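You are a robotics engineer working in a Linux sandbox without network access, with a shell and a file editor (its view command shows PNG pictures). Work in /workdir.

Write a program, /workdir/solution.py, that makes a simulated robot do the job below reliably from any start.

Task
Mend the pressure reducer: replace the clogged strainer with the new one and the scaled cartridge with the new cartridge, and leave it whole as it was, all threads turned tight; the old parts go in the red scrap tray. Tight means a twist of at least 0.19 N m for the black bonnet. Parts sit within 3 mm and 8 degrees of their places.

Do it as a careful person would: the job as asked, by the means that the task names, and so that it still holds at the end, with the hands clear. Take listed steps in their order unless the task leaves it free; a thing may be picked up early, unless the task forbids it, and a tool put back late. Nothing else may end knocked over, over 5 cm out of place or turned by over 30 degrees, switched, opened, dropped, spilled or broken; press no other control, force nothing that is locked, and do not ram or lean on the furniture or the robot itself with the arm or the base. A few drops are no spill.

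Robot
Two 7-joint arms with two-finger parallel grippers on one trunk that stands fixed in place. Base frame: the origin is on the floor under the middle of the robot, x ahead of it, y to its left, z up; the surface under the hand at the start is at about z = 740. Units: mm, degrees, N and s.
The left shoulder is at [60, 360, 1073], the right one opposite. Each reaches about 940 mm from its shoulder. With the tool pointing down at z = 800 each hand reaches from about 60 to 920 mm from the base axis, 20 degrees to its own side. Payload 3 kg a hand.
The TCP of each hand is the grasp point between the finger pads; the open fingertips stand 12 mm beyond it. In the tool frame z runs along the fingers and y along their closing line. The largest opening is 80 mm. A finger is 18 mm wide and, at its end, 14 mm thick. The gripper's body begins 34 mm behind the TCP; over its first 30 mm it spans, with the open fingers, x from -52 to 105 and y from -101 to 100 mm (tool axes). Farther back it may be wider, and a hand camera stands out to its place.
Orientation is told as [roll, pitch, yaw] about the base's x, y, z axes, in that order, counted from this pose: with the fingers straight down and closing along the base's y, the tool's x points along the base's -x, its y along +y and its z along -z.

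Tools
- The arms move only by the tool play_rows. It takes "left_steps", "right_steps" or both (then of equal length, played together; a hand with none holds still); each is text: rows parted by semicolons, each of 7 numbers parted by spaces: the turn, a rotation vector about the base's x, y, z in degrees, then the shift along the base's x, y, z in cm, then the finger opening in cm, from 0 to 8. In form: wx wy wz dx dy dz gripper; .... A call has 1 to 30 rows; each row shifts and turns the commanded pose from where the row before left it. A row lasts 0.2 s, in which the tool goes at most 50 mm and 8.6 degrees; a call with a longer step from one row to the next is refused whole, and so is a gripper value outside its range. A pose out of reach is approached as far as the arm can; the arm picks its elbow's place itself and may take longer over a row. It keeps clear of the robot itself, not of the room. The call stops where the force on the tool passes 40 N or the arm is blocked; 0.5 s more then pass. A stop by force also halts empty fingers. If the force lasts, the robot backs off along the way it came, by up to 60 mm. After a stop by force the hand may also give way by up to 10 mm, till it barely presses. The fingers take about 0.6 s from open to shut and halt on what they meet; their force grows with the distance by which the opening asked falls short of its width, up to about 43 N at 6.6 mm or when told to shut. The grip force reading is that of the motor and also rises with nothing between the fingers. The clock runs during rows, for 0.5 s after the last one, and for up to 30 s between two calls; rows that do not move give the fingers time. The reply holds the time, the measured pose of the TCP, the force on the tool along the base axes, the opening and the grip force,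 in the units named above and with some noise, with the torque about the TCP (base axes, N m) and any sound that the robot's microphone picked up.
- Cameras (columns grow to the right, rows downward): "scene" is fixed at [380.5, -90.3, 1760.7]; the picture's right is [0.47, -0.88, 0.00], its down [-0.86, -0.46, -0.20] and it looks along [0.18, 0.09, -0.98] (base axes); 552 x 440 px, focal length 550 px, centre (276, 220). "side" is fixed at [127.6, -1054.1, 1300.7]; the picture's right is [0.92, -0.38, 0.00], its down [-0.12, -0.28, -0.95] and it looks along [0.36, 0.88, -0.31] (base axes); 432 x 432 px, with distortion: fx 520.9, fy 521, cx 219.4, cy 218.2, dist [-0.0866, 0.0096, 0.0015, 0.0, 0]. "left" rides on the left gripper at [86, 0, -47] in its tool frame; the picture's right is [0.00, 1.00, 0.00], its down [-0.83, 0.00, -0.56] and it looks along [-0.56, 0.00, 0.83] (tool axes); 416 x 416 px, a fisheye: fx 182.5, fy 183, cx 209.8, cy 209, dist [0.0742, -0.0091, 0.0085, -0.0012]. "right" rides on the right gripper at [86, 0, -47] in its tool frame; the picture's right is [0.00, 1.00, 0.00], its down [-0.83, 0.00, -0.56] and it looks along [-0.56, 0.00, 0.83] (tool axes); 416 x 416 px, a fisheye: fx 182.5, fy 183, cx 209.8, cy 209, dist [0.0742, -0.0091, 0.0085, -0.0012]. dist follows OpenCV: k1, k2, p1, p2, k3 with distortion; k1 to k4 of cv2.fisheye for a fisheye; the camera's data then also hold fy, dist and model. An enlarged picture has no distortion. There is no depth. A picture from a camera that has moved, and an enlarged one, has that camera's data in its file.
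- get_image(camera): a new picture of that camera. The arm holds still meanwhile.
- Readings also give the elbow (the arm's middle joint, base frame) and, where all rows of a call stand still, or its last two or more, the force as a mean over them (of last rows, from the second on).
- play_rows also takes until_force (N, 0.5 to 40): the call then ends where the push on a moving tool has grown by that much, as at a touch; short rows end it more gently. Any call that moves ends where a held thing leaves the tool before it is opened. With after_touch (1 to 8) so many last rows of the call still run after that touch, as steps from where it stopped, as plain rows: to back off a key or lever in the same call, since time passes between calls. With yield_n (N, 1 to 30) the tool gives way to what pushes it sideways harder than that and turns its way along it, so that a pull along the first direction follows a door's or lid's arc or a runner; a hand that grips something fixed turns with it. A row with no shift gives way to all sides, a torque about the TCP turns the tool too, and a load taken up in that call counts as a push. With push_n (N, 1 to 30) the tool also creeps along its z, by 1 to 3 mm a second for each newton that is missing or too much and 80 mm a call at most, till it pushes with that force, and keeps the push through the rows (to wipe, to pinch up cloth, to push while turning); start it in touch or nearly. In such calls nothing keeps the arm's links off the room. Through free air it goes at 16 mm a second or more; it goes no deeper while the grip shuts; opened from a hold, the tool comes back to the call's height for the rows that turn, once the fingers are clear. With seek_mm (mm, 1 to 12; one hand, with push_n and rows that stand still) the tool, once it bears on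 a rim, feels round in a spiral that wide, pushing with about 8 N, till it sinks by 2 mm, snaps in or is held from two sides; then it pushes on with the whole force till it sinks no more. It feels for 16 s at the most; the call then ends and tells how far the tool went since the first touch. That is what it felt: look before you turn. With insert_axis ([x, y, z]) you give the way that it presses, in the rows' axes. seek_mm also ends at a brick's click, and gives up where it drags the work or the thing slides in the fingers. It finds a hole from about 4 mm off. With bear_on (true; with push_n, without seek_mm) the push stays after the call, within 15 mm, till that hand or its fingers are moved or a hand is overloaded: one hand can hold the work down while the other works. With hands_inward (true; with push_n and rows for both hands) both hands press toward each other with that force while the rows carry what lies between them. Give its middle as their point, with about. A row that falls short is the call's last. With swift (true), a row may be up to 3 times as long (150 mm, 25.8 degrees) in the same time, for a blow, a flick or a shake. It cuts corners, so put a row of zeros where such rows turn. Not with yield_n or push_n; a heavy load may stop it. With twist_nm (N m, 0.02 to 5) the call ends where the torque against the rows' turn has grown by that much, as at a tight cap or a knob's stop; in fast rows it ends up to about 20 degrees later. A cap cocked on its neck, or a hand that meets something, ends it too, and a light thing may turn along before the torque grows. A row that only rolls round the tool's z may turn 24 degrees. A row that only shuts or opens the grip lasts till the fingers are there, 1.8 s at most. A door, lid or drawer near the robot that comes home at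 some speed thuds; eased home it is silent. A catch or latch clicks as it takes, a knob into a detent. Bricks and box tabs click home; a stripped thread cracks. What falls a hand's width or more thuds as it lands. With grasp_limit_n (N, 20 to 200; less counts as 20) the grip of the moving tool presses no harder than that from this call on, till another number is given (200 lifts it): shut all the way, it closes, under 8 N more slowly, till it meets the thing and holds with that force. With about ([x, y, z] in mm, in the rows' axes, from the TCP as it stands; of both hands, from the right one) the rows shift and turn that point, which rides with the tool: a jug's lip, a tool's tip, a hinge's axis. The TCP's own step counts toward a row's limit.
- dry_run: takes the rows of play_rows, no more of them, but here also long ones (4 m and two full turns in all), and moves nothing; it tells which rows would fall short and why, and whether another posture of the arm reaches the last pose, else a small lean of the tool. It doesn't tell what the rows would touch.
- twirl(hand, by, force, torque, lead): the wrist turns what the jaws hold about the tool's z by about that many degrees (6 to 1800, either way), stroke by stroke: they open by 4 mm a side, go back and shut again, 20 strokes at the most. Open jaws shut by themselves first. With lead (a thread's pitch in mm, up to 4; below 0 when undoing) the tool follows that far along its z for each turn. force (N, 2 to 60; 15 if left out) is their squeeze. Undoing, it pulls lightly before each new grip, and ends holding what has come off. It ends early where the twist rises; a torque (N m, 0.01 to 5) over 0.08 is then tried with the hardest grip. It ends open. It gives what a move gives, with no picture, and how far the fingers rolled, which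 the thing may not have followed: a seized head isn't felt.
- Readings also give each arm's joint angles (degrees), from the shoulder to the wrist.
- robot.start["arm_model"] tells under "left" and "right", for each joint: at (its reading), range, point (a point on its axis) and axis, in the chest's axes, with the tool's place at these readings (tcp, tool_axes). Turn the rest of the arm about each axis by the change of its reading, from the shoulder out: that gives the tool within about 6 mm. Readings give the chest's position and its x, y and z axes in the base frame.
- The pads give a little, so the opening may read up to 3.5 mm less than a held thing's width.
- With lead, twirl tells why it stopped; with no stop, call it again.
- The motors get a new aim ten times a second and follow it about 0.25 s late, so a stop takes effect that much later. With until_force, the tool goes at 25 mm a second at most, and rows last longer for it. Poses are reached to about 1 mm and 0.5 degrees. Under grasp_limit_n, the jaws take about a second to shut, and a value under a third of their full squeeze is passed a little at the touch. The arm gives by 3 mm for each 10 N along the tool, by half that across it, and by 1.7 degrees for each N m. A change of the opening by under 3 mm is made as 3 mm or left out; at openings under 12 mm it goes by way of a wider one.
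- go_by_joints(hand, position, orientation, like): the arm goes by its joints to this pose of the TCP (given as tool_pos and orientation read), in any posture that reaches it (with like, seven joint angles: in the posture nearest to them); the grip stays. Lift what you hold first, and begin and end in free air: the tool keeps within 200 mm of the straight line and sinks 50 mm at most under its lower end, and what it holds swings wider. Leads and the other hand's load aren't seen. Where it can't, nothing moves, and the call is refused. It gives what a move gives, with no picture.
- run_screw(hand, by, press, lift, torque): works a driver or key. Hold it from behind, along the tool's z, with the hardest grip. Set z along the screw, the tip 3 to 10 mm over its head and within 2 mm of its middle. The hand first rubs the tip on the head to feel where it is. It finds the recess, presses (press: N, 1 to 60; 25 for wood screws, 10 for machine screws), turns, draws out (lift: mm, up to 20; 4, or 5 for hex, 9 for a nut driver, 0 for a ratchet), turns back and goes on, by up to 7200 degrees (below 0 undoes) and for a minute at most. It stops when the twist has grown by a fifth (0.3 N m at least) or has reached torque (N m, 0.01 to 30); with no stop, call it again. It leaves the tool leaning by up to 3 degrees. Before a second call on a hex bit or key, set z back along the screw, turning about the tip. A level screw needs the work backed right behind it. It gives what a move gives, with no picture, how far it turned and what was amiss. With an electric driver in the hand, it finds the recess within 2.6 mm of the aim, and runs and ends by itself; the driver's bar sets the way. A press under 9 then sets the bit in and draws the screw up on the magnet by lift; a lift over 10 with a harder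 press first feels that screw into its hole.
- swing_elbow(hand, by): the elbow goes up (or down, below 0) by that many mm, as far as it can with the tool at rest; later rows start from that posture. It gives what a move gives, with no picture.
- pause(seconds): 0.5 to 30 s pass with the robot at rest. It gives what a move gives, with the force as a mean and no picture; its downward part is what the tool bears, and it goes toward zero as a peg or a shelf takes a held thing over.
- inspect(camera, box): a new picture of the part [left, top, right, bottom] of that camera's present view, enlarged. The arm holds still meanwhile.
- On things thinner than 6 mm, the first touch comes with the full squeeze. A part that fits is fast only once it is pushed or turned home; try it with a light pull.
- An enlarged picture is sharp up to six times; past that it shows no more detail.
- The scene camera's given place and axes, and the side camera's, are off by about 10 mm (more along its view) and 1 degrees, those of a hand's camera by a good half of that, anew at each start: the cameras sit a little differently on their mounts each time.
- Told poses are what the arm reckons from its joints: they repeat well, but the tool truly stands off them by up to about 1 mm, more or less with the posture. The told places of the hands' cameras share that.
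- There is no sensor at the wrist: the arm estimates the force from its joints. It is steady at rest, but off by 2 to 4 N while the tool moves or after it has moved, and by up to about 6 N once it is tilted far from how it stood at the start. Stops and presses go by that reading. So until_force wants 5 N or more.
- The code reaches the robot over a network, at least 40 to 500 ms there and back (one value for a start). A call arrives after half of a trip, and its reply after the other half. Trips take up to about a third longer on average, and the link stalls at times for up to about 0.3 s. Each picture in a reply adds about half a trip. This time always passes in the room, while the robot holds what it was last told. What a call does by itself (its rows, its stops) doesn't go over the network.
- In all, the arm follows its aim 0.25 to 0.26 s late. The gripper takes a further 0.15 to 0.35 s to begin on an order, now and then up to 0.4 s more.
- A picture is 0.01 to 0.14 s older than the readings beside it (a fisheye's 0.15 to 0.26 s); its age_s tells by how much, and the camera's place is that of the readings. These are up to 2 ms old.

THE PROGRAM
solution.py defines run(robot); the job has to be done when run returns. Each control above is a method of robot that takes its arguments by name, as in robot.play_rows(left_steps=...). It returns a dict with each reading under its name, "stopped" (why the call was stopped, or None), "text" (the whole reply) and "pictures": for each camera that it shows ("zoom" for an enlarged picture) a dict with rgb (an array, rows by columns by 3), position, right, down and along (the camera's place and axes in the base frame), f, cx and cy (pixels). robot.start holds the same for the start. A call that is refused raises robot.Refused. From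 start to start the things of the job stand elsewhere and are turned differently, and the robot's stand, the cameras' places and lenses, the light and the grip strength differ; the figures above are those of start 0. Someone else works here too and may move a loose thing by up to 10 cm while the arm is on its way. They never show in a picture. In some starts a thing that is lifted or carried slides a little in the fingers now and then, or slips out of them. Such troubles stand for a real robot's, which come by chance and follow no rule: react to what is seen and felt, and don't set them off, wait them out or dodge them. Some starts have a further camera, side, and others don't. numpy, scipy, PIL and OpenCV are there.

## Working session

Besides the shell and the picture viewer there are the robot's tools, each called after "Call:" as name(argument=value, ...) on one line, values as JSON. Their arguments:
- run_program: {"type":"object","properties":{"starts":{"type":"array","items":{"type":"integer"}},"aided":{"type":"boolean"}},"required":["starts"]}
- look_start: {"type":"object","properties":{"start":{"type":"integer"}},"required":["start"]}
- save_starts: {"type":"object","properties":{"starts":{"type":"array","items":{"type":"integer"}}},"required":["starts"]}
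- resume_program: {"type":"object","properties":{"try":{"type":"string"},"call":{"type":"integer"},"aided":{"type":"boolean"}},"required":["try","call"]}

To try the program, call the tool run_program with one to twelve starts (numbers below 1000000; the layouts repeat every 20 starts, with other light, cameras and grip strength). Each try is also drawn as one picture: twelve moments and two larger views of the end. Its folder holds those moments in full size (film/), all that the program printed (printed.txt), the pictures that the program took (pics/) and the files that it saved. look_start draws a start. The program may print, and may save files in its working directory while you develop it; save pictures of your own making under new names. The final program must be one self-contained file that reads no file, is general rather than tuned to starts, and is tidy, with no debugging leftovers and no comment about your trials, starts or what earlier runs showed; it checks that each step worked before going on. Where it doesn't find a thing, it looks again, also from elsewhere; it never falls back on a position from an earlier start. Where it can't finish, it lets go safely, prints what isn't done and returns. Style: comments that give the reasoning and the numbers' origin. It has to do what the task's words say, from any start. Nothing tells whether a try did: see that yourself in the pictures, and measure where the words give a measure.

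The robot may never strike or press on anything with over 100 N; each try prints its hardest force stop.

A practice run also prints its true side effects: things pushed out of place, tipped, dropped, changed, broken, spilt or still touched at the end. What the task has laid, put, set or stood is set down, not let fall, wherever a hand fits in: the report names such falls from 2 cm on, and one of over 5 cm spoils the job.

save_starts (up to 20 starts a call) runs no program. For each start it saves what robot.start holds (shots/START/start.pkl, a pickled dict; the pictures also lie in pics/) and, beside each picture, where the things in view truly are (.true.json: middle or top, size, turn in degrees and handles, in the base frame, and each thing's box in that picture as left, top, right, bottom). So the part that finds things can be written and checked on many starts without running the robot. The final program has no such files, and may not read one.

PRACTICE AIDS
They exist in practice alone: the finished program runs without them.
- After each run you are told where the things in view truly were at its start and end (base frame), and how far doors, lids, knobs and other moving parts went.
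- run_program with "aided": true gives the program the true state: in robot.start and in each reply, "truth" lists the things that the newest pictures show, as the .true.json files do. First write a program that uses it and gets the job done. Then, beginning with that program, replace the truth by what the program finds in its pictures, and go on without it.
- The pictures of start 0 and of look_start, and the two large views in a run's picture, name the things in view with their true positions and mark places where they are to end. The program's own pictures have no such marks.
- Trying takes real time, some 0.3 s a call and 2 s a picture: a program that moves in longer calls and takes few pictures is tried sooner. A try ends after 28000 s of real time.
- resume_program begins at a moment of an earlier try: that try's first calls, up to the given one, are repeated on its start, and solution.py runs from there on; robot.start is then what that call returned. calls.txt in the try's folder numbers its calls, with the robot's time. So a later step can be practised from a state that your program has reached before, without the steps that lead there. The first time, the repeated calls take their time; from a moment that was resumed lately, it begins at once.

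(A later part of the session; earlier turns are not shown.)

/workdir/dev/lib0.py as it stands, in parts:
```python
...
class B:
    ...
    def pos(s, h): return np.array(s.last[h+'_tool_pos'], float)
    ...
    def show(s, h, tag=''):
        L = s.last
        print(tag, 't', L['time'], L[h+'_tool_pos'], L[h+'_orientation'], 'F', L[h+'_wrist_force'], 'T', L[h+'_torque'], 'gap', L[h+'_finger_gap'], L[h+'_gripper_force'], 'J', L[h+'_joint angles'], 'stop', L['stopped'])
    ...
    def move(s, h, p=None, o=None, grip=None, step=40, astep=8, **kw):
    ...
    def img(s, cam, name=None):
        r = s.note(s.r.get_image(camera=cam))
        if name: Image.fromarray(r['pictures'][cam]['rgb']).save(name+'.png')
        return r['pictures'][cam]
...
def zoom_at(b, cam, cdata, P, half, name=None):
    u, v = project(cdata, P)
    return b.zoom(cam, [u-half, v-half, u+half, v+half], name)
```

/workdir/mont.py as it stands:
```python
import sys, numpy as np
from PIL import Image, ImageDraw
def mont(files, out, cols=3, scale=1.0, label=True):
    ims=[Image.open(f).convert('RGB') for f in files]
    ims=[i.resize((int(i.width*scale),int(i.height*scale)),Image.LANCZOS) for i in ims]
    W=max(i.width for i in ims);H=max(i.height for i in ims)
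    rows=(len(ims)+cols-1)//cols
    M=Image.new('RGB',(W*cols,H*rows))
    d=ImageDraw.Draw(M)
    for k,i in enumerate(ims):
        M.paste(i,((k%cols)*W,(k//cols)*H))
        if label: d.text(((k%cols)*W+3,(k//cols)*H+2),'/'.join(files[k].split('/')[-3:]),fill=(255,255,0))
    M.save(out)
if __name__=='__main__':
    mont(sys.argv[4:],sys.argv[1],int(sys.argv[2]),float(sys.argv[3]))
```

Call:
run_program(starts=[2], aided=true)

```text
start 2: the program ran to its end; ended at 74 s after 52 calls; force stops 0; side effects: pv bonnet is still touched; picture: runs/005_start2/film.png
truly, at the start (base frame, mm): new strainer middle [450.0, -10.0, 759.0], turned 8.0 degrees; new cartridge middle [617.0, -148.0, 769.0], turned 52.0 degrees; black bonnet middle [535.0, -35.0, 857.0], turned -90.0 degrees; scrap top [464.0, 152.0, 744.0], turned -99.0 degrees; red scrap tray middle [464.0, 152.0, 754.0], turned -99.0 degrees; bright copper tee middle [447.0, 286.0, 749.0], turned 175.0 degrees; red-handled ball valve middle [504.0, 349.0, 765.0], turned -84.0 degrees; long cut tube middle [592.0, 260.0, 754.0], turned 0.0 degrees
truly, at the end (base frame, mm): new strainer middle [450.0, -10.0, 759.0], turned 8.0 degrees; new cartridge middle [617.0, -148.0, 769.0], turned 52.0 degrees; black bonnet middle [535.0, -35.0, 872.0], turned 92.0 degrees; clogged strainer middle [535.0, -35.0, 803.0], turned -90.0 degrees; scrap top [464.0, 152.0, 744.0], turned -99.0 degrees; red scrap tray middle [464.0, 152.0, 754.0], turned -99.0 degrees; pressure reducer leaflet middle [828.0, -24.0, 873.0], turned -96.0 degrees; long cut tube middle [592.0, 260.0, 754.0], turned 0.0 degrees; long cut tube middle [640.0, 260.0, 754.0], turned 0.0 degrees; long cut tube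 middle [688.0, 260.0, 754.0], turned 0.0 degrees; bright copper tee middle [447.0, 286.0, 749.0], turned 175.0 degrees; red-handled ball valve middle [504.0, 349.0, 765.0], turned -84.0 degrees; bright end cap middle [452.0, 395.0, 747.0], turned 90.0 degrees; bright end cap middle [444.0, 450.0, 747.0], turned 90.0 degrees; bright copper elbow middle [517.0, 456.0, 749.0], turned 155.0 degrees; bright end cap middle [450.0, 505.0, 747.0], turned 90.0 degrees
rn t 58.6 [535.0, -34.9, 885.6] [0.0, 0.2, 130.3] F [0.3, -0.4, 0.3] T [-0.07, 0.03, -0.06] gap 35.9 30.1 J [-10.7, 28.3, 46.1, 120.4, -30.2, 43.2, -75.5] stop None
{'name': 'black bonnet', 'centre': [535.0, -35.0, 863.0], 'size': [49.0, 49.0, 102.0], 'yaw': -88.0, 'tilt': 0, 'foot_top_z': [812.0, 914.0]}
open t 60.0 [535.0, -34.8, 885.6] [0.0, 0.2, 130.3] F [0.0, -0.4, 0.2] T [-0.06, 0.03, -0.08] gap 47.9 0.0 J [-10.6, 28.3, 46.1, 120.4, -30.2, 43.2, -75.5] stop None
back t 62.3 [534.5, -34.8, 886.1] [0.0, -0.1, -50.3] F [-0.2, 0.7, -0.4] T [-0.11, 0.09, 0.03] gap 47.9 0.2 J [18.6, 20.5, 16.0, 121.8, -9.0, 38.8, 90.9] stop None
grip t 64.1 [535.3, -35.4, 885.8] [0.1, -0.1, -49.9] F [3.3, 1.2, -0.4] T [-0.1, 0.32, 0.05] gap 35.9 29.6 J [18.4, 20.5, 16.0, 121.8, -9.0, 38.7, 90.5] stop None
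turn t 66.0 [535.5, -34.6, 886.2] [0.1, 0.0, 40.1] F [2.5, 3.4, -1.3] T [-0.21, 0.12, 0.12] gap 35.9 29.9 J [5.0, 22.7, 29.6, 121.2, -17.2, 40.1, 6.0] stop None
turn t 67.9 [535.2, -35.2, 886.8] [0.1, -0.1, 130.0] F [-0.3, 2.2, 0.6] T [0.0, 0.08, -0.05] gap 35.9 30.8 J [-10.4, 28.0, 45.7, 120.4, -29.2, 43.2, -76.0] stop None
{'name': 'black bonnet', 'centre': [535.0, -35.0, 864.0], 'size': [49.0, 49.0, 102.0], 'yaw': 92.0, 'tilt': 0, 'foot_top_z': [813.0, 915.0]}
lift t 69.3 [535.1, -35.2, 888.5] [0.1, 0.0, 129.9] F [0.3, 1.2, -0.4] T [0.01, 0.08, 0.05] gap 35.9 30.3 J [-10.5, 27.8, 45.9, 120.4, -29.1, 43.4, -76.0] stop None
{'name': 'black bonnet', 'centre': [535.0, -35.0, 866.0], 'size': [49.0, 49.0, 102.0], 'yaw': 92.0, 'tilt': 0, 'foot_top_z': [815.0, 917.0]}
lift t 70.7 [535.1, -35.1, 890.5] [0.2, 0.0, 129.9] F [0.6, -0.1, -0.8] T [-0.06, 0.13, -0.07] gap 35.9 29.8 J [-10.6, 27.5, 46.0, 120.4, -28.9, 43.6, -76.1] stop None
{'name': 'black bonnet', 'centre': [535.0, -35.0, 868.0], 'size': [49.0, 49.0, 102.0], 'yaw': 92.0, 'tilt': 0, 'foot_top_z': [817.0, 919.0]}
lift t 72.0 [535.1, -35.1, 892.6] [0.2, 0.0, 129.9] F [0.1, 1.6, -0.4] T [-0.19, 0.02, -0.21] gap 35.9 30.3 J [-10.7, 27.3, 46.2, 120.4, -28.6, 43.8, -76.3] stop None
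{'name': 'black bonnet', 'centre': [535.0, -35.0, 870.0], 'size': [49.0, 49.0, 102.0], 'yaw': 92.0, 'tilt': 0, 'foot_top_z': [819.0, 921.0]}
lift t 73.5 [534.9, -34.8, 894.8] [0.1, 0.0, 129.9] F [-0.2, 1.6, -1.1] T [-0.25, 0.19, -0.05] gap 35.9 30.6 J [-10.9, 27.1, 46.4, 120.4, -28.4, 44.0, -76.4] stop None
{'name': 'black bonnet', 'centre': [535.0, -35.0, 872.0], 'size': [49.0, 49.0, 102.0], 'yaw': 92.0, 'tilt': 0, 'foot_top_z': [821.0, 923.0]}
```

```bash
cd /workdir; cat runs/005*/printed.txt; tail -3 runs/005*/calls.txt
```

```text
 t 5.6 [534.7, -34.7, 878.2] [-0.3, -0.1, -49.7] F [-0.8, 0.8, 1.4] T [-0.05, -0.05, 0.21] gap 55.1 0.1 J [18.3, 21.5, 16.2, 121.6, -9.7, 38.4, 90.8] stop None
grip t 7.5 [535.1, -34.7, 878.6] [-0.3, -0.1, -49.8] F [-0.6, 0.8, 1.3] T [-0.09, -0.04, 0.16] gap 36.0 30.3 J [18.3, 21.5, 16.2, 121.5, -9.7, 38.4, 90.9] stop None
turn t 9.4 [535.1, -35.1, 878.9] [-0.2, 0.1, 40.0] F [0.5, 1.3, 1.8] T [-0.34, 0.12, 0.04] gap 36.0 29.7 J [4.6, 23.7, 30.0, 121.3, -18.8, 39.4, 7.3] stop None
turn t 11.3 [535.4, -35.2, 879.4] [-0.1, 0.1, 130.5] F [2.5, 1.9, -1.1] T [-0.24, 0.05, 0.14] gap 36.0 30.1 J [-11.2, 29.4, 46.4, 120.5, -31.8, 42.7, -74.8] stop None
{'name': 'black bonnet', 'centre': [535.0, -35.0, 858.0], 'size': [49.0, 49.0, 102.0], 'yaw': 90.0, 'tilt': 0, 'foot_top_z': [807.0, 909.0]}
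open t 12.8 [534.4, -35.5, 879.5] [-0.1, 0.1, 130.1] F [1.4, -0.4, -0.3] T [-0.01, 0.29, 0.11] gap 47.9 0.1 J [-11.2, 29.3, 46.4, 120.7, -31.7, 42.6, -74.4] stop None
back t 15.1 [535.1, -35.8, 880.0] [-0.1, 0.0, -50.4] F [0.3, -1.0, -0.7] T [0.0, 0.18, 0.05] gap 47.9 0.0 J [19.0, 21.2, 15.4, 121.8, -8.9, 38.2, 90.8] stop None
grip t 16.9 [535.4, -35.4, 879.7] [0.0, 0.0, -50.0] F [1.9, 2.0, -0.4] T [-0.1, 0.01, 0.0] gap 36.0 29.8 J [18.9, 21.3, 15.5, 121.7, -9.0, 38.1, 90.5] stop None
turn t 18.8 [535.5, -34.8, 879.9] [0.0, 0.2, 39.9] F [2.9, 4.2, -0.4] T [-0.16, -0.01, 0.09] gap 36.0 29.8 J [3.5, 24.0, 31.2, 121.1, -19.2, 39.9, 7.6] stop None
turn t 20.7 [534.9, -34.5, 880.4] [0.1, 0.1, 130.0] F [1.1, 3.3, 0.5] T [-0.08, 0.11, -0.01] gap 36.0 30.2 J [-10.4, 29.0, 45.7, 120.4, -30.8, 42.8, -74.9] stop None
{'name': 'black bonnet', 'centre': [535.0, -35.0, 859.0], 'size': [49.0, 49.0, 102.0], 'yaw': -90.0, 'tilt': 0, 'foot_top_z': [808.0, 910.0]}
open t 22.3 [535.3, -35.5, 881.4] [0.1, 0.1, 130.0] F [0.8, 0.1, -0.4] T [-0.09, 0.09, -0.09] gap 47.9 0.1 J [-10.6, 28.8, 45.8, 120.4, -30.7, 42.9, -75.0] stop None
back t 24.6 [534.8, -34.9, 881.3] [-0.1, 0.0, -50.6] F [-1.2, 0.5, 0.0] T [-0.1, -0.05, 0.04] gap 47.9 0.1 J [20.2, 20.9, 14.3, 121.7, -8.1, 38.4, 90.6] stop None
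grip t 26.4 [535.2, -34.9, 881.4] [-0.1, 0.0, -50.0] F [1.2, 1.6, 0.4] T [-0.13, -0.1, 0.05] gap 36.0 29.8 J [20.1, 21.0, 14.4, 121.7, -8.2, 38.4, 90.0] stop None
turn t 28.4 [535.1, -34.7, 881.8] [-0.1, 0.2, 39.9] F [-0.8, 0.9, -0.5] T [-0.31, -0.15, -0.02] gap 36.0 29.8 J [4.4, 23.5, 30.3, 121.1, -18.4, 40.0, 7.0] stop None
turn t 30.3 [535.1, -34.7, 882.3] [0.0, 0.2, 130.2] F [0.3, 0.3, -1.0] T [-0.15, 0.01, 0.12] gap 36.0 29.7 J [-11.0, 29.0, 46.4, 120.4, -31.2, 43.1, -74.8] stop None
{'name': 'black bonnet', 'centre': [535.0, -35.0, 860.0], 'size': [49.0, 49.0, 102.0], 'yaw': 91.0, 'tilt': 0, 'foot_top_z': [809.0, 911.0]}
open t 31.9 [535.1, -34.7, 882.3] [0.0, 0.2, 130.0] F [-0.1, 0.7, -1.1] T [-0.12, 0.0, 0.08] gap 47.9 0.0 J [-11.0, 29.0, 46.3, 120.4, -31.1, 43.1, -74.7] stop None
back t 34.2 [535.0, -35.1, 882.2] [-0.1, 0.0, -50.2] F [-1.2, 0.7, 0.0] T [-0.08, -0.11, 0.13] gap 47.9 0.0 J [18.7, 21.0, 15.7, 121.7, -9.1, 38.5, 90.8] stop None
grip t 36.0 [535.0, -34.8, 882.5] [-0.1, 0.0, -50.0] F [0.3, 0.2, -1.0] T [-0.12, -0.06, -0.05] gap 36.0 30.1 J [18.7, 21.0, 15.8, 121.7, -9.1, 38.5, 90.6] stop None
turn t 37.9 [535.0, -34.9, 883.0] [0.0, 0.2, 40.2] F [0.8, 1.9, -0.1] T [-0.24, 0.13, -0.07] gap 36.0 30.2 J [5.1, 23.1, 29.6, 121.2, -17.7, 39.9, 6.2] stop None
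turn t 39.8 [535.4, -35.0, 883.5] [0.0, 0.2, 130.0] F [0.0, -0.1, 0.0] T [-0.16, -0.03, 0.15] gap 36.0 30.1 J [-10.4, 28.5, 45.8, 120.4, -30.4, 43.0, -75.2] stop None
{'name': 'black bonnet', 'centre': [535.0, -35.0, 861.0], 'size': [49.0, 49.0, 102.0], 'yaw': -89.0, 'tilt': 0, 'foot_top_z': [810.0, 912.0]}
open t 41.4 [535.4, -35.0, 883.5] [0.0, 0.2, 130.0] F [-0.3, 0.3, -0.5] T [-0.16, -0.05, 0.11] gap 47.9 0.1 J [-10.4, 28.5, 45.7, 120.4, -30.3, 43.0, -75.2] stop None
back t 43.7 [534.5, -35.4, 883.3] [-0.1, -0.2, -50.3] F [-0.5, 1.5, -0.6] T [-0.19, 0.03, 0.07] gap 47.9 0.1 J [19.8, 20.7, 14.7, 121.8, -8.6, 38.6, 90.6] stop None
grip t 45.5 [535.5, -35.0, 883.5] [0.1, -0.1, -50.1] F [2.3, 2.0, -0.2] T [-0.1, 0.0, 0.03] gap 36.0 29.5 J [19.6, 20.7, 14.8, 121.8, -8.5, 38.4, 90.3] stop None
turn t 47.4 [535.5, -34.5, 884.0] [0.1, 0.1, 40.0] F [2.6, 1.4, 0.4] T [-0.27, 0.02, 0.1] gap 36.0 29.8 J [4.1, 23.3, 30.6, 121.2, -18.2, 40.0, 6.7] stop None
turn t 49.3 [535.0, -34.7, 884.4] [0.1, 0.0, 130.0] F [-0.2, 2.4, -0.2] T [-0.12, 0.15, 0.04] gap 36.0 30.1 J [-10.9, 28.7, 46.4, 120.3, -30.5, 43.4, -75.1] stop None
{'name': 'black bonnet', 'centre': [535.0, -35.0, 862.0], 'size': [49.0, 49.0, 102.0], 'yaw': 91.0, 'tilt': 0, 'foot_top_z': [811.0, 913.0]}
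open t 50.6 [535.4, -35.8, 884.5] [0.1, 0.0, 130.0] F [0.9, 0.8, -1.1] T [-0.26, 0.24, 0.12] gap 47.9 0.0 J [-11.0, 28.7, 46.3, 120.3, -30.5, 43.3, -75.2] stop None
back t 52.9 [534.8, -35.6, 885.3] [-0.1, 0.0, -50.5] F [1.5, 0.3, 0.5] T [-0.14, 0.27, -0.03] gap 47.9 0.0 J [18.4, 20.6, 16.1, 121.7, -8.9, 38.9, 90.9] stop None
grip t 54.8 [535.2, -35.3, 884.6] [-0.1, 0.0, -50.1] F [0.6, 2.2, -0.2] T [-0.32, 0.05, 0.07] gap 35.9 30.3 J [18.3, 20.8, 16.1, 121.6, -9.0, 38.8, 90.6] stop None
turn t 56.7 [535.2, -35.0, 885.1] [-0.1, 0.2, 40.1] F [4.4, 1.9, 0.3] T [-0.08, 0.23, 0.16] gap 35.9 30.0 J [5.0, 22.9, 29.7, 121.2, -17.5, 40.1, 6.2] stop None
turn t 58.6 [535.0, -34.9, 885.6] [0.0, 0.2, 130.3] F [0.3, -0.4, 0.3] T [-0.07, 0.03, -0.06] gap 35.9 30.1 J [-10.7, 28.3, 46.1, 120.4, -30.2, 43.2, -75.5] stop None
{'name': 'black bonnet', 'centre': [535.0, -35.0, 863.0], 'size': [49.0, 49.0, 102.0], 'yaw': -88.0, 'tilt': 0, 'foot_top_z': [812.0, 914.0]}
open t 60.0 [535.0, -34.8, 885.6] [0.0, 0.2, 130.3] F [0.0, -0.4, 0.2] T [-0.06, 0.03, -0.08] gap 47.9 0.0 J [-10.6, 28.3, 46.1, 120.4, -30.2, 43.2, -75.5] stop None
back t 62.3 [534.5, -34.8, 886.1] [0.0, -0.1, -50.3] F [-0.2, 0.7, -0.4] T [-0.11, 0.09, 0.03] gap 47.9 0.2 J [18.6, 20.5, 16.0, 121.8, -9.0, 38.8, 90.9] stop None
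grip t 64.1 [535.3, -35.4, 885.8] [0.1, -0.1, -49.9] F [3.3, 1.2, -0.4] T [-0.1, 0.32, 0.05] gap 35.9 29.6 J [18.4, 20.5, 16.0, 121.8, -9.0, 38.7, 90.5] stop None
turn t 66.0 [535.5, -34.6, 886.2] [0.1, 0.0, 40.1] F [2.5, 3.4, -1.3] T [-0.21, 0.12, 0.12] gap 35.9 29.9 J [5.0, 22.7, 29.6, 121.2, -17.2, 40.1, 6.0] stop None
turn t 67.9 [535.2, -35.2, 886.8] [0.1, -0.1, 130.0] F [-0.3, 2.2, 0.6] T [0.0, 0.08, -0.05] gap 35.9 30.8 J [-10.4, 28.0, 45.7, 120.4, -29.2, 43.2, -76.0] stop None
{'name': 'black bonnet', 'centre': [535.0, -35.0, 864.0], 'size': [49.0, 49.0, 102.0], 'yaw': 92.0, 'tilt': 0, 'foot_top_z': [813.0, 915.0]}
lift t 69.3 [535.1, -35.2, 888.5] [0.1, 0.0, 129.9] F [0.3, 1.2, -0.4] T [0.01, 0.08, 0.05] gap 35.9 30.3 J [-10.5, 27.8, 45.9, 120.4, -29.1, 43.4, -76.0] stop None
{'name': 'black bonnet', 'centre': [535.0, -35.0, 866.0], 'size': [49.0, 49.0, 102.0], 'yaw': 92.0, 'tilt': 0, 'foot_top_z': [815.0, 917.0]}
lift t 70.7 [535.1, -35.1, 890.5] [0.2, 0.0, 129.9] F [0.6, -0.1, -0.8] T [-0.06, 0.13, -0.07] gap 35.9 29.8 J [-10.6, 27.5, 46.0, 120.4, -28.9, 43.6, -76.1] stop None
{'name': 'black bonnet', 'centre': [535.0, -35.0, 868.0], 'size': [49.0, 49.0, 102.0], 'yaw': 92.0, 'tilt': 0, 'foot_top_z': [817.0, 919.0]}
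lift t 72.0 [535.1, -35.1, 892.6] [0.2, 0.0, 129.9] F [0.1, 1.6, -0.4] T [-0.19, 0.02, -0.21] gap 35.9 30.3 J [-10.7, 27.3, 46.2, 120.4, -28.6, 43.8, -76.3] stop None
{'name': 'black bonnet', 'centre': [535.0, -35.0, 870.0], 'size': [49.0, 49.0, 102.0], 'yaw': 92.0, 'tilt': 0, 'foot_top_z': [819.0, 921.0]}
lift t 73.5 [534.9, -34.8, 894.8] [0.1, 0.0, 129.9] F [-0.2, 1.6, -1.1] T [-0.25, 0.19, -0.05] gap 35.9 30.6 J [-10.9, 27.1, 46.4, 120.4, -28.4, 44.0, -76.4] stop None
{'name': 'black bonnet', 'centre': [535.0, -35.0, 872.0], 'size': [49.0, 49.0, 102.0], 'yaw': 92.0, 'tilt': 0, 'foot_top_z': [821.0, 923.0]}
50 73.5 s play_rows
51 73.7 s get_image
52 73.9 s inspect
```

```bash
cd /workdir; cat > dev/e4.py <<'EOF'
def run(robot):
    b = B(robot); h='right'; b.grip[h]=0
    side = b.img('side')
    c = np.array([535,-35,840.])
    for k in range(4):
        b.move(h, b.cp[h]+[0,0,20], step=5); b.show(h, 'lift')
    zoom_at(b, 'side', side, c, 36, 's0')
    p = b.img(h, 'h0')
    zoom_at(b, h, p, b.pos(h)+[0,0,-40], 70, 'h0z')
    b.move(h, [535,-35,990], step=20)
    b.move(h, [420,-130,990], [0,0,0])
    b.move(h, [420,-130,820])
    b.show(h)
    b.move(h, [420,-130,805], step=2, until_force=5)
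    b.show(h)
    b.move(h, grip=60)
    b.move(h, [420,-130,960])
    zoom_at(b, 'side', side, c, 36, 's1')
    b.move(h, [535,-35,910], grip=80)
    p = b.img(h, 'h1')
    zoom_at(b, h, p, c, 45, 'h1z')
    for t in b.truth.values(): print(t)
    # left hand as a level camera
    b.move('left', [535, 250, 1000], [0,0,-90])
    b.move(h, [535,-235,1000], grip=80)
    b.move('left', [535, 30, 850], [0,0,-90])
    b.show('left')
    p = b.img('left', 'l1')
    zoom_at(b, 'left', p, c, 50, 'l1z')
EOF
cat dev/lib0.py dev/e4.py > solution.py
```

```text
(no output)
```

Call:
resume_program(try="005_start2", call=52, aided=true)

```text
start 2: the program ran to its end; ended at 104 s after 23 calls; force stops 0; side effects: none; picture: runs/006_start2/film.png
truly, at the start (base frame, mm): new strainer middle [450.0, -10.0, 759.0], turned 8.0 degrees; new cartridge middle [617.0, -148.0, 769.0], turned 52.0 degrees; black bonnet middle [535.0, -35.0, 857.0], turned -90.0 degrees; scrap top [464.0, 152.0, 744.0], turned -99.0 degrees; red scrap tray middle [464.0, 152.0, 754.0], turned -99.0 degrees; bright copper tee middle [447.0, 286.0, 749.0], turned 175.0 degrees; red-handled ball valve middle [504.0, 349.0, 765.0], turned -84.0 degrees; long cut tube middle [592.0, 260.0, 754.0], turned 0.0 degrees
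truly, at the end (base frame, mm): new strainer middle [450.0, -10.0, 759.0], turned 8.0 degrees; new cartridge middle [617.0, -148.0, 769.0], turned 52.0 degrees; yellow slip ring middle [535.0, -35.0, 833.0], turned -90.0 degrees; red valve spring middle [535.0, -35.0, 852.0], turned -90.0 degrees; brass spring plate middle [535.0, -35.0, 876.0], turned -90.0 degrees; black bonnet middle [419.0, -131.0, 791.0], turned -38.0 degrees; clogged strainer middle [535.0, -35.0, 803.0], turned -90.0 degrees; scaled cartridge middle [535.0, -35.0, 818.0], turned -90.0 degrees; scrap top [464.0, 152.0, 744.0], turned -99.0 degrees; red scrap tray middle [464.0, 152.0, 754.0], turned -99.0 degrees; long cut tube middle [592.0, 260.0, 754.0], turned 0.0 degrees; long cut tube middle [640.0, 260.0, 754.0], turned 0.0 degrees; bright copper tee middle [447.0, 286.0, 749.0], turned 175.0 degrees; pressure reducer leaflet middle [828.0, -24.0, 873.0], turned -96.0 degrees; long cut tube middle [688.0, 260.0, 754.0], turned 0.0 degrees; red-handled ball valve middle [504.0, 349.0, 765.0], turned -84.0 degrees
, 39.0], 'yaw': 8.0, 'tilt': 0, 'foot_top_z': [740.0, 779.0]}
{'name': 'new cartridge', 'centre': [617.0, -148.0, 769.0], 'size': [37.0, 37.0, 59.0], 'yaw': 52.0, 'tilt': 0, 'foot_top_z': [740.0, 799.0]}
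{'name': 'black bonnet', 'centre': [419.0, -131.0, 791.0], 'size': [49.0, 49.0, 102.0], 'yaw': -38.0, 'tilt': 0, 'foot_top_z': [740.0, 842.0]}
{'name': 'clogged strainer', 'centre': [535.0, -35.0, 803.0], 'size': [37.0, 37.0, 39.0], 'yaw': -90.0, 'tilt': 0, 'foot_top_z': [784.0, 823.0]}
{'name': 'scrap', 'top': [464.0, 152.0, 744.0], 'size': [78.0, 103.0], 'yaw': -99.0}
{'name': 'red scrap tray', 'centre': [464.0, 152.0, 754.0], 'size': [90.0, 115.0, 28.0], 'yaw': -99.0, 'tilt': 0, 'foot_top_z': [740.0, 768.0]}
{'name': 'pressure reducer leaflet', 'centre': [828.0, -24.0, 873.0], 'size': [420.0, 193.0, 265.0], 'yaw': -96.0, 'tilt': 0, 'foot_top_z': [740.0, 1005.0]}
{'name': 'long cut tube', 'centre': [688.0, 260.0, 754.0], 'size': [16.0, 16.0, 95.0], 'yaw': 0.0, 'tilt': 90, 'foot_top_z': [746.0, 762.0]}
{'name': 'bright copper tee', 'centre': [447.0, 286.0, 749.0], 'size': [17.0, 33.0, 50.0], 'yaw': 175.0, 'tilt': 90, 'foot_top_z': [740.0, 757.0]}
{'name': 'red-handled ball valve', 'centre': [504.0, 349.0, 765.0], 'size': [29.0, 48.0, 49.0], 'yaw': -84.0, 'tilt': 0, 'foot_top_z': [740.0, 789.0]}
{'name': 'bright end cap', 'centre': [450.0, 505.0, 747.0], 'size': [17.0, 17.0, 15.0], 'yaw': 90.0, 'tilt': 0, 'foot_top_z': [740.0, 755.0]}
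{'name': 'bright copper elbow', 'centre': [517.0, 456.0, 749.0], 'size': [17.0, 37.0, 37.0], 'yaw': 155.0, 'tilt': 90, 'foot_top_z': [740.0, 757.0]}
{'name': 'yellow slip ring', 'centre': [535.0, -35.0, 833.0], 'size': [37.0, 37.0, 8.0], 'yaw': -90.0, 'tilt': 0, 'foot_top_z': [829.0, 837.0]}
{'name': 'red valve spring', 'centre': [535.0, -35.0, 852.0], 'size': [24.0, 24.0, 40.0], 'yaw': -90.0, 'tilt': 0, 'foot_top_z': [832.0, 872.0]}
{'name': 'brass spring plate', 'centre': [535.0, -35.0, 876.0], 'size': [25.0, 25.0, 22.0], 'yaw': -90.0, 'tilt': 0, 'foot_top_z': [865.0, 887.0]}
{'name': 'scaled cartridge', 'centre': [535.0, -35.0, 818.0], 'size': [37.0, 37.0, 59.0], 'yaw': -90.0, 'tilt': 0, 'foot_top_z': [789.0, 848.0]}
{'name': 'blue-handled ball valve', 'centre': [484.0, 562.0, 765.0], 'size': [29.0, 48.0, 49.0], 'yaw': -98.0, 'tilt': 0, 'foot_top_z': [740.0, 789.0]}
 t 102.8 [535.9, 30.0, 851.0] [-0.1, -0.2, -90.0] F [1.1, 0.0, -0.4] T [0.12, 0.12, 0.05] gap 80.1 0.0 J [33.8, 24.3, 0.9, 121.1, -0.2, 34.6, -55.2] stop None
```

```bash
cd /workdir/runs/006*; cat printed.txt; tail -3 calls.txt; python3 ../../mont.py /tmp/a.png 4 1 s0.png s1.png h0.png h0z.png h1.png h1z.png l1.png l1z.png
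```

```text
lift t 75.8 [534.9, -35.0, 915.0] [0.2, 0.0, 129.9] F [-0.4, 0.6, -2.3] T [-0.11, -0.08, -0.08] gap 35.9 30.3 J [-12.4, 24.7, 48.3, 120.3, -25.8, 45.9, -78.0] stop None
lift t 77.3 [534.9, -35.4, 934.8] [0.1, 0.0, 129.9] F [0.7, 1.0, -1.7] T [-0.3, 0.08, -0.03] gap 35.9 29.7 J [-13.8, 22.4, 50.1, 120.0, -23.4, 47.8, -79.7] stop None
lift t 78.8 [534.5, -35.7, 955.4] [0.1, 0.0, 129.9] F [-0.3, 1.4, -1.6] T [-0.27, -0.06, -0.09] gap 35.9 29.8 J [-15.3, 20.1, 51.8, 119.5, -20.7, 49.8, -81.4] stop None
lift t 80.3 [534.9, -36.0, 974.8] [0.1, 0.0, 129.9] F [-0.1, 0.3, -1.9] T [-0.11, 0.12, -0.1] gap 35.9 30.0 J [-16.5, 17.9, 53.2, 118.8, -18.3, 51.8, -83.0] stop None
 t 88.2 [419.0, -130.4, 819.9] [-0.3, 0.2, 0.1] F [0.9, -0.7, -0.5] T [-0.03, 0.25, 0.18] gap 35.9 30.2 J [-21.1, 18.1, 47.2, 148.8, -36.2, 23.1, 58.6] stop None
   >> ["stopped in row 5 (right hand): the force on the tool changed by as much as was asked; the commanded pose now lies on the row's line, as far along as the tool got"]
 t 90.0 [419.5, -130.2, 813.9] [-0.3, 0.2, 0.0] F [-0.4, 0.6, 0.8] T [-0.18, -0.06, 0.13] gap 35.9 30.1 J [-19.5, 19.2, 45.3, 148.3, -38.0, 22.7, 59.9] stop stopped in row 5 (right hand): the force on the tool changed by as much as was asked; the commanded pose now lies on the row's line, as far along as the tool got
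{'name': 'new strainer', 'centre': [450.0, -10.0, 759.0], 'size': [37.0, 37.0, 39.0], 'yaw': 8.0, 'tilt': 0, 'foot_top_z': [740.0, 779.0]}
{'name': 'new cartridge', 'centre': [617.0, -148.0, 769.0], 'size': [37.0, 37.0, 59.0], 'yaw': 52.0, 'tilt': 0, 'foot_top_z': [740.0, 799.0]}
{'name': 'black bonnet', 'centre': [419.0, -131.0, 791.0], 'size': [49.0, 49.0, 102.0], 'yaw': -38.0, 'tilt': 0, 'foot_top_z': [740.0, 842.0]}
{'name': 'clogged strainer', 'centre': [535.0, -35.0, 803.0], 'size': [37.0, 37.0, 39.0], 'yaw': -90.0, 'tilt': 0, 'foot_top_z': [784.0, 823.0]}
{'name': 'scrap', 'top': [464.0, 152.0, 744.0], 'size': [78.0, 103.0], 'yaw': -99.0}
{'name': 'red scrap tray', 'centre': [464.0, 152.0, 754.0], 'size': [90.0, 115.0, 28.0], 'yaw': -99.0, 'tilt': 0, 'foot_top_z': [740.0, 768.0]}
{'name': 'pressure reducer leaflet', 'centre': [828.0, -24.0, 873.0], 'size': [420.0, 193.0, 265.0], 'yaw': -96.0, 'tilt': 0, 'foot_top_z': [740.0, 1005.0]}
{'name': 'long cut tube', 'centre': [688.0, 260.0, 754.0], 'size': [16.0, 16.0, 95.0], 'yaw': 0.0, 'tilt': 90, 'foot_top_z': [746.0, 762.0]}
{'name': 'bright copper tee', 'centre': [447.0, 286.0, 749.0], 'size': [17.0, 33.0, 50.0], 'yaw': 175.0, 'tilt': 90, 'foot_top_z': [740.0, 757.0]}
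{'name': 'red-handled ball valve', 'centre': [504.0, 349.0, 765.0], 'size': [29.0, 48.0, 49.0], 'yaw': -84.0, 'tilt': 0, 'foot_top_z': [740.0, 789.0]}
{'name': 'bright end cap', 'centre': [450.0, 505.0, 747.0], 'size': [17.0, 17.0, 15.0], 'yaw': 90.0, 'tilt': 0, 'foot_top_z': [740.0, 755.0]}
{'name': 'bright copper elbow', 'centre': [517.0, 456.0, 749.0], 'size': [17.0, 37.0, 37.0], 'yaw': 155.0, 'tilt': 90, 'foot_top_z': [740.0, 757.0]}
{'name': 'yellow slip ring', 'centre': [535.0, -35.0, 833.0], 'size': [37.0, 37.0, 8.0], 'yaw': -90.0, 'tilt': 0, 'foot_top_z': [829.0, 837.0]}
{'name': 'red valve spring', 'centre': [535.0, -35.0, 852.0], 'size': [24.0, 24.0, 40.0], 'yaw': -90.0, 'tilt': 0, 'foot_top_z': [832.0, 872.0]}
{'name': 'brass spring plate', 'centre': [535.0, -35.0, 876.0], 'size': [25.0, 25.0, 22.0], 'yaw': -90.0, 'tilt': 0, 'foot_top_z': [865.0, 887.0]}
{'name': 'scaled cartridge', 'centre': [535.0, -35.0, 818.0], 'size': [37.0, 37.0, 59.0], 'yaw': -90.0, 'tilt': 0, 'foot_top_z': [789.0, 848.0]}
{'name': 'blue-handled ball valve', 'centre': [484.0, 562.0, 765.0], 'size': [29.0, 48.0, 49.0], 'yaw': -98.0, 'tilt': 0, 'foot_top_z': [740.0, 789.0]}
 t 102.8 [535.9, 30.0, 851.0] [-0.1, -0.2, -90.0] F [1.1, 0.0, -0.4] T [0.12, 0.12, 0.05] gap 80.1 0.0 J [33.8, 24.3, 0.9, 121.1, -0.2, 34.6, -55.2] stop None
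73 102.8 s play_rows
74 103.0 s get_image
75 103.3 s inspect
```

View /tmp/a.png

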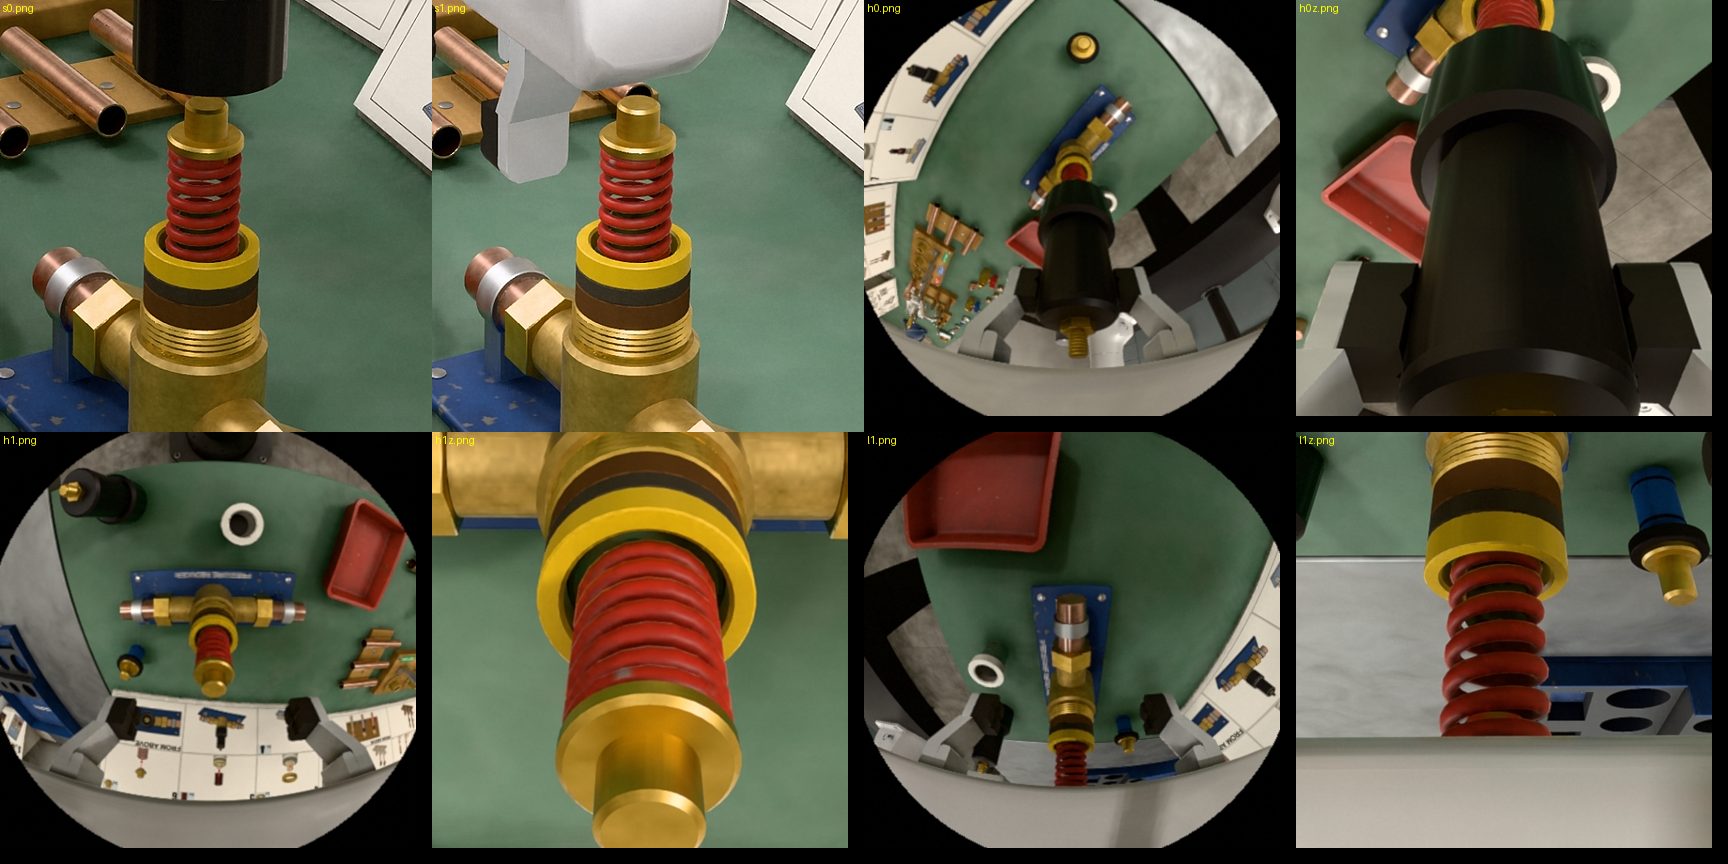

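```bash
cd /workdir; python3 mont.py /tmp/a.png 4 0.8 $(for i in 4 5 6 7 8 9 10 11 12 13 14 15 16 17 18 19; do echo shots/$i/pics/000_scene.png; done); python3 mont.py /tmp/b.png 5 0.8 $(for i in $(seq 0 19); do echo shots/$i/pics/000_right.png; done)
```

```text
(no output)
```

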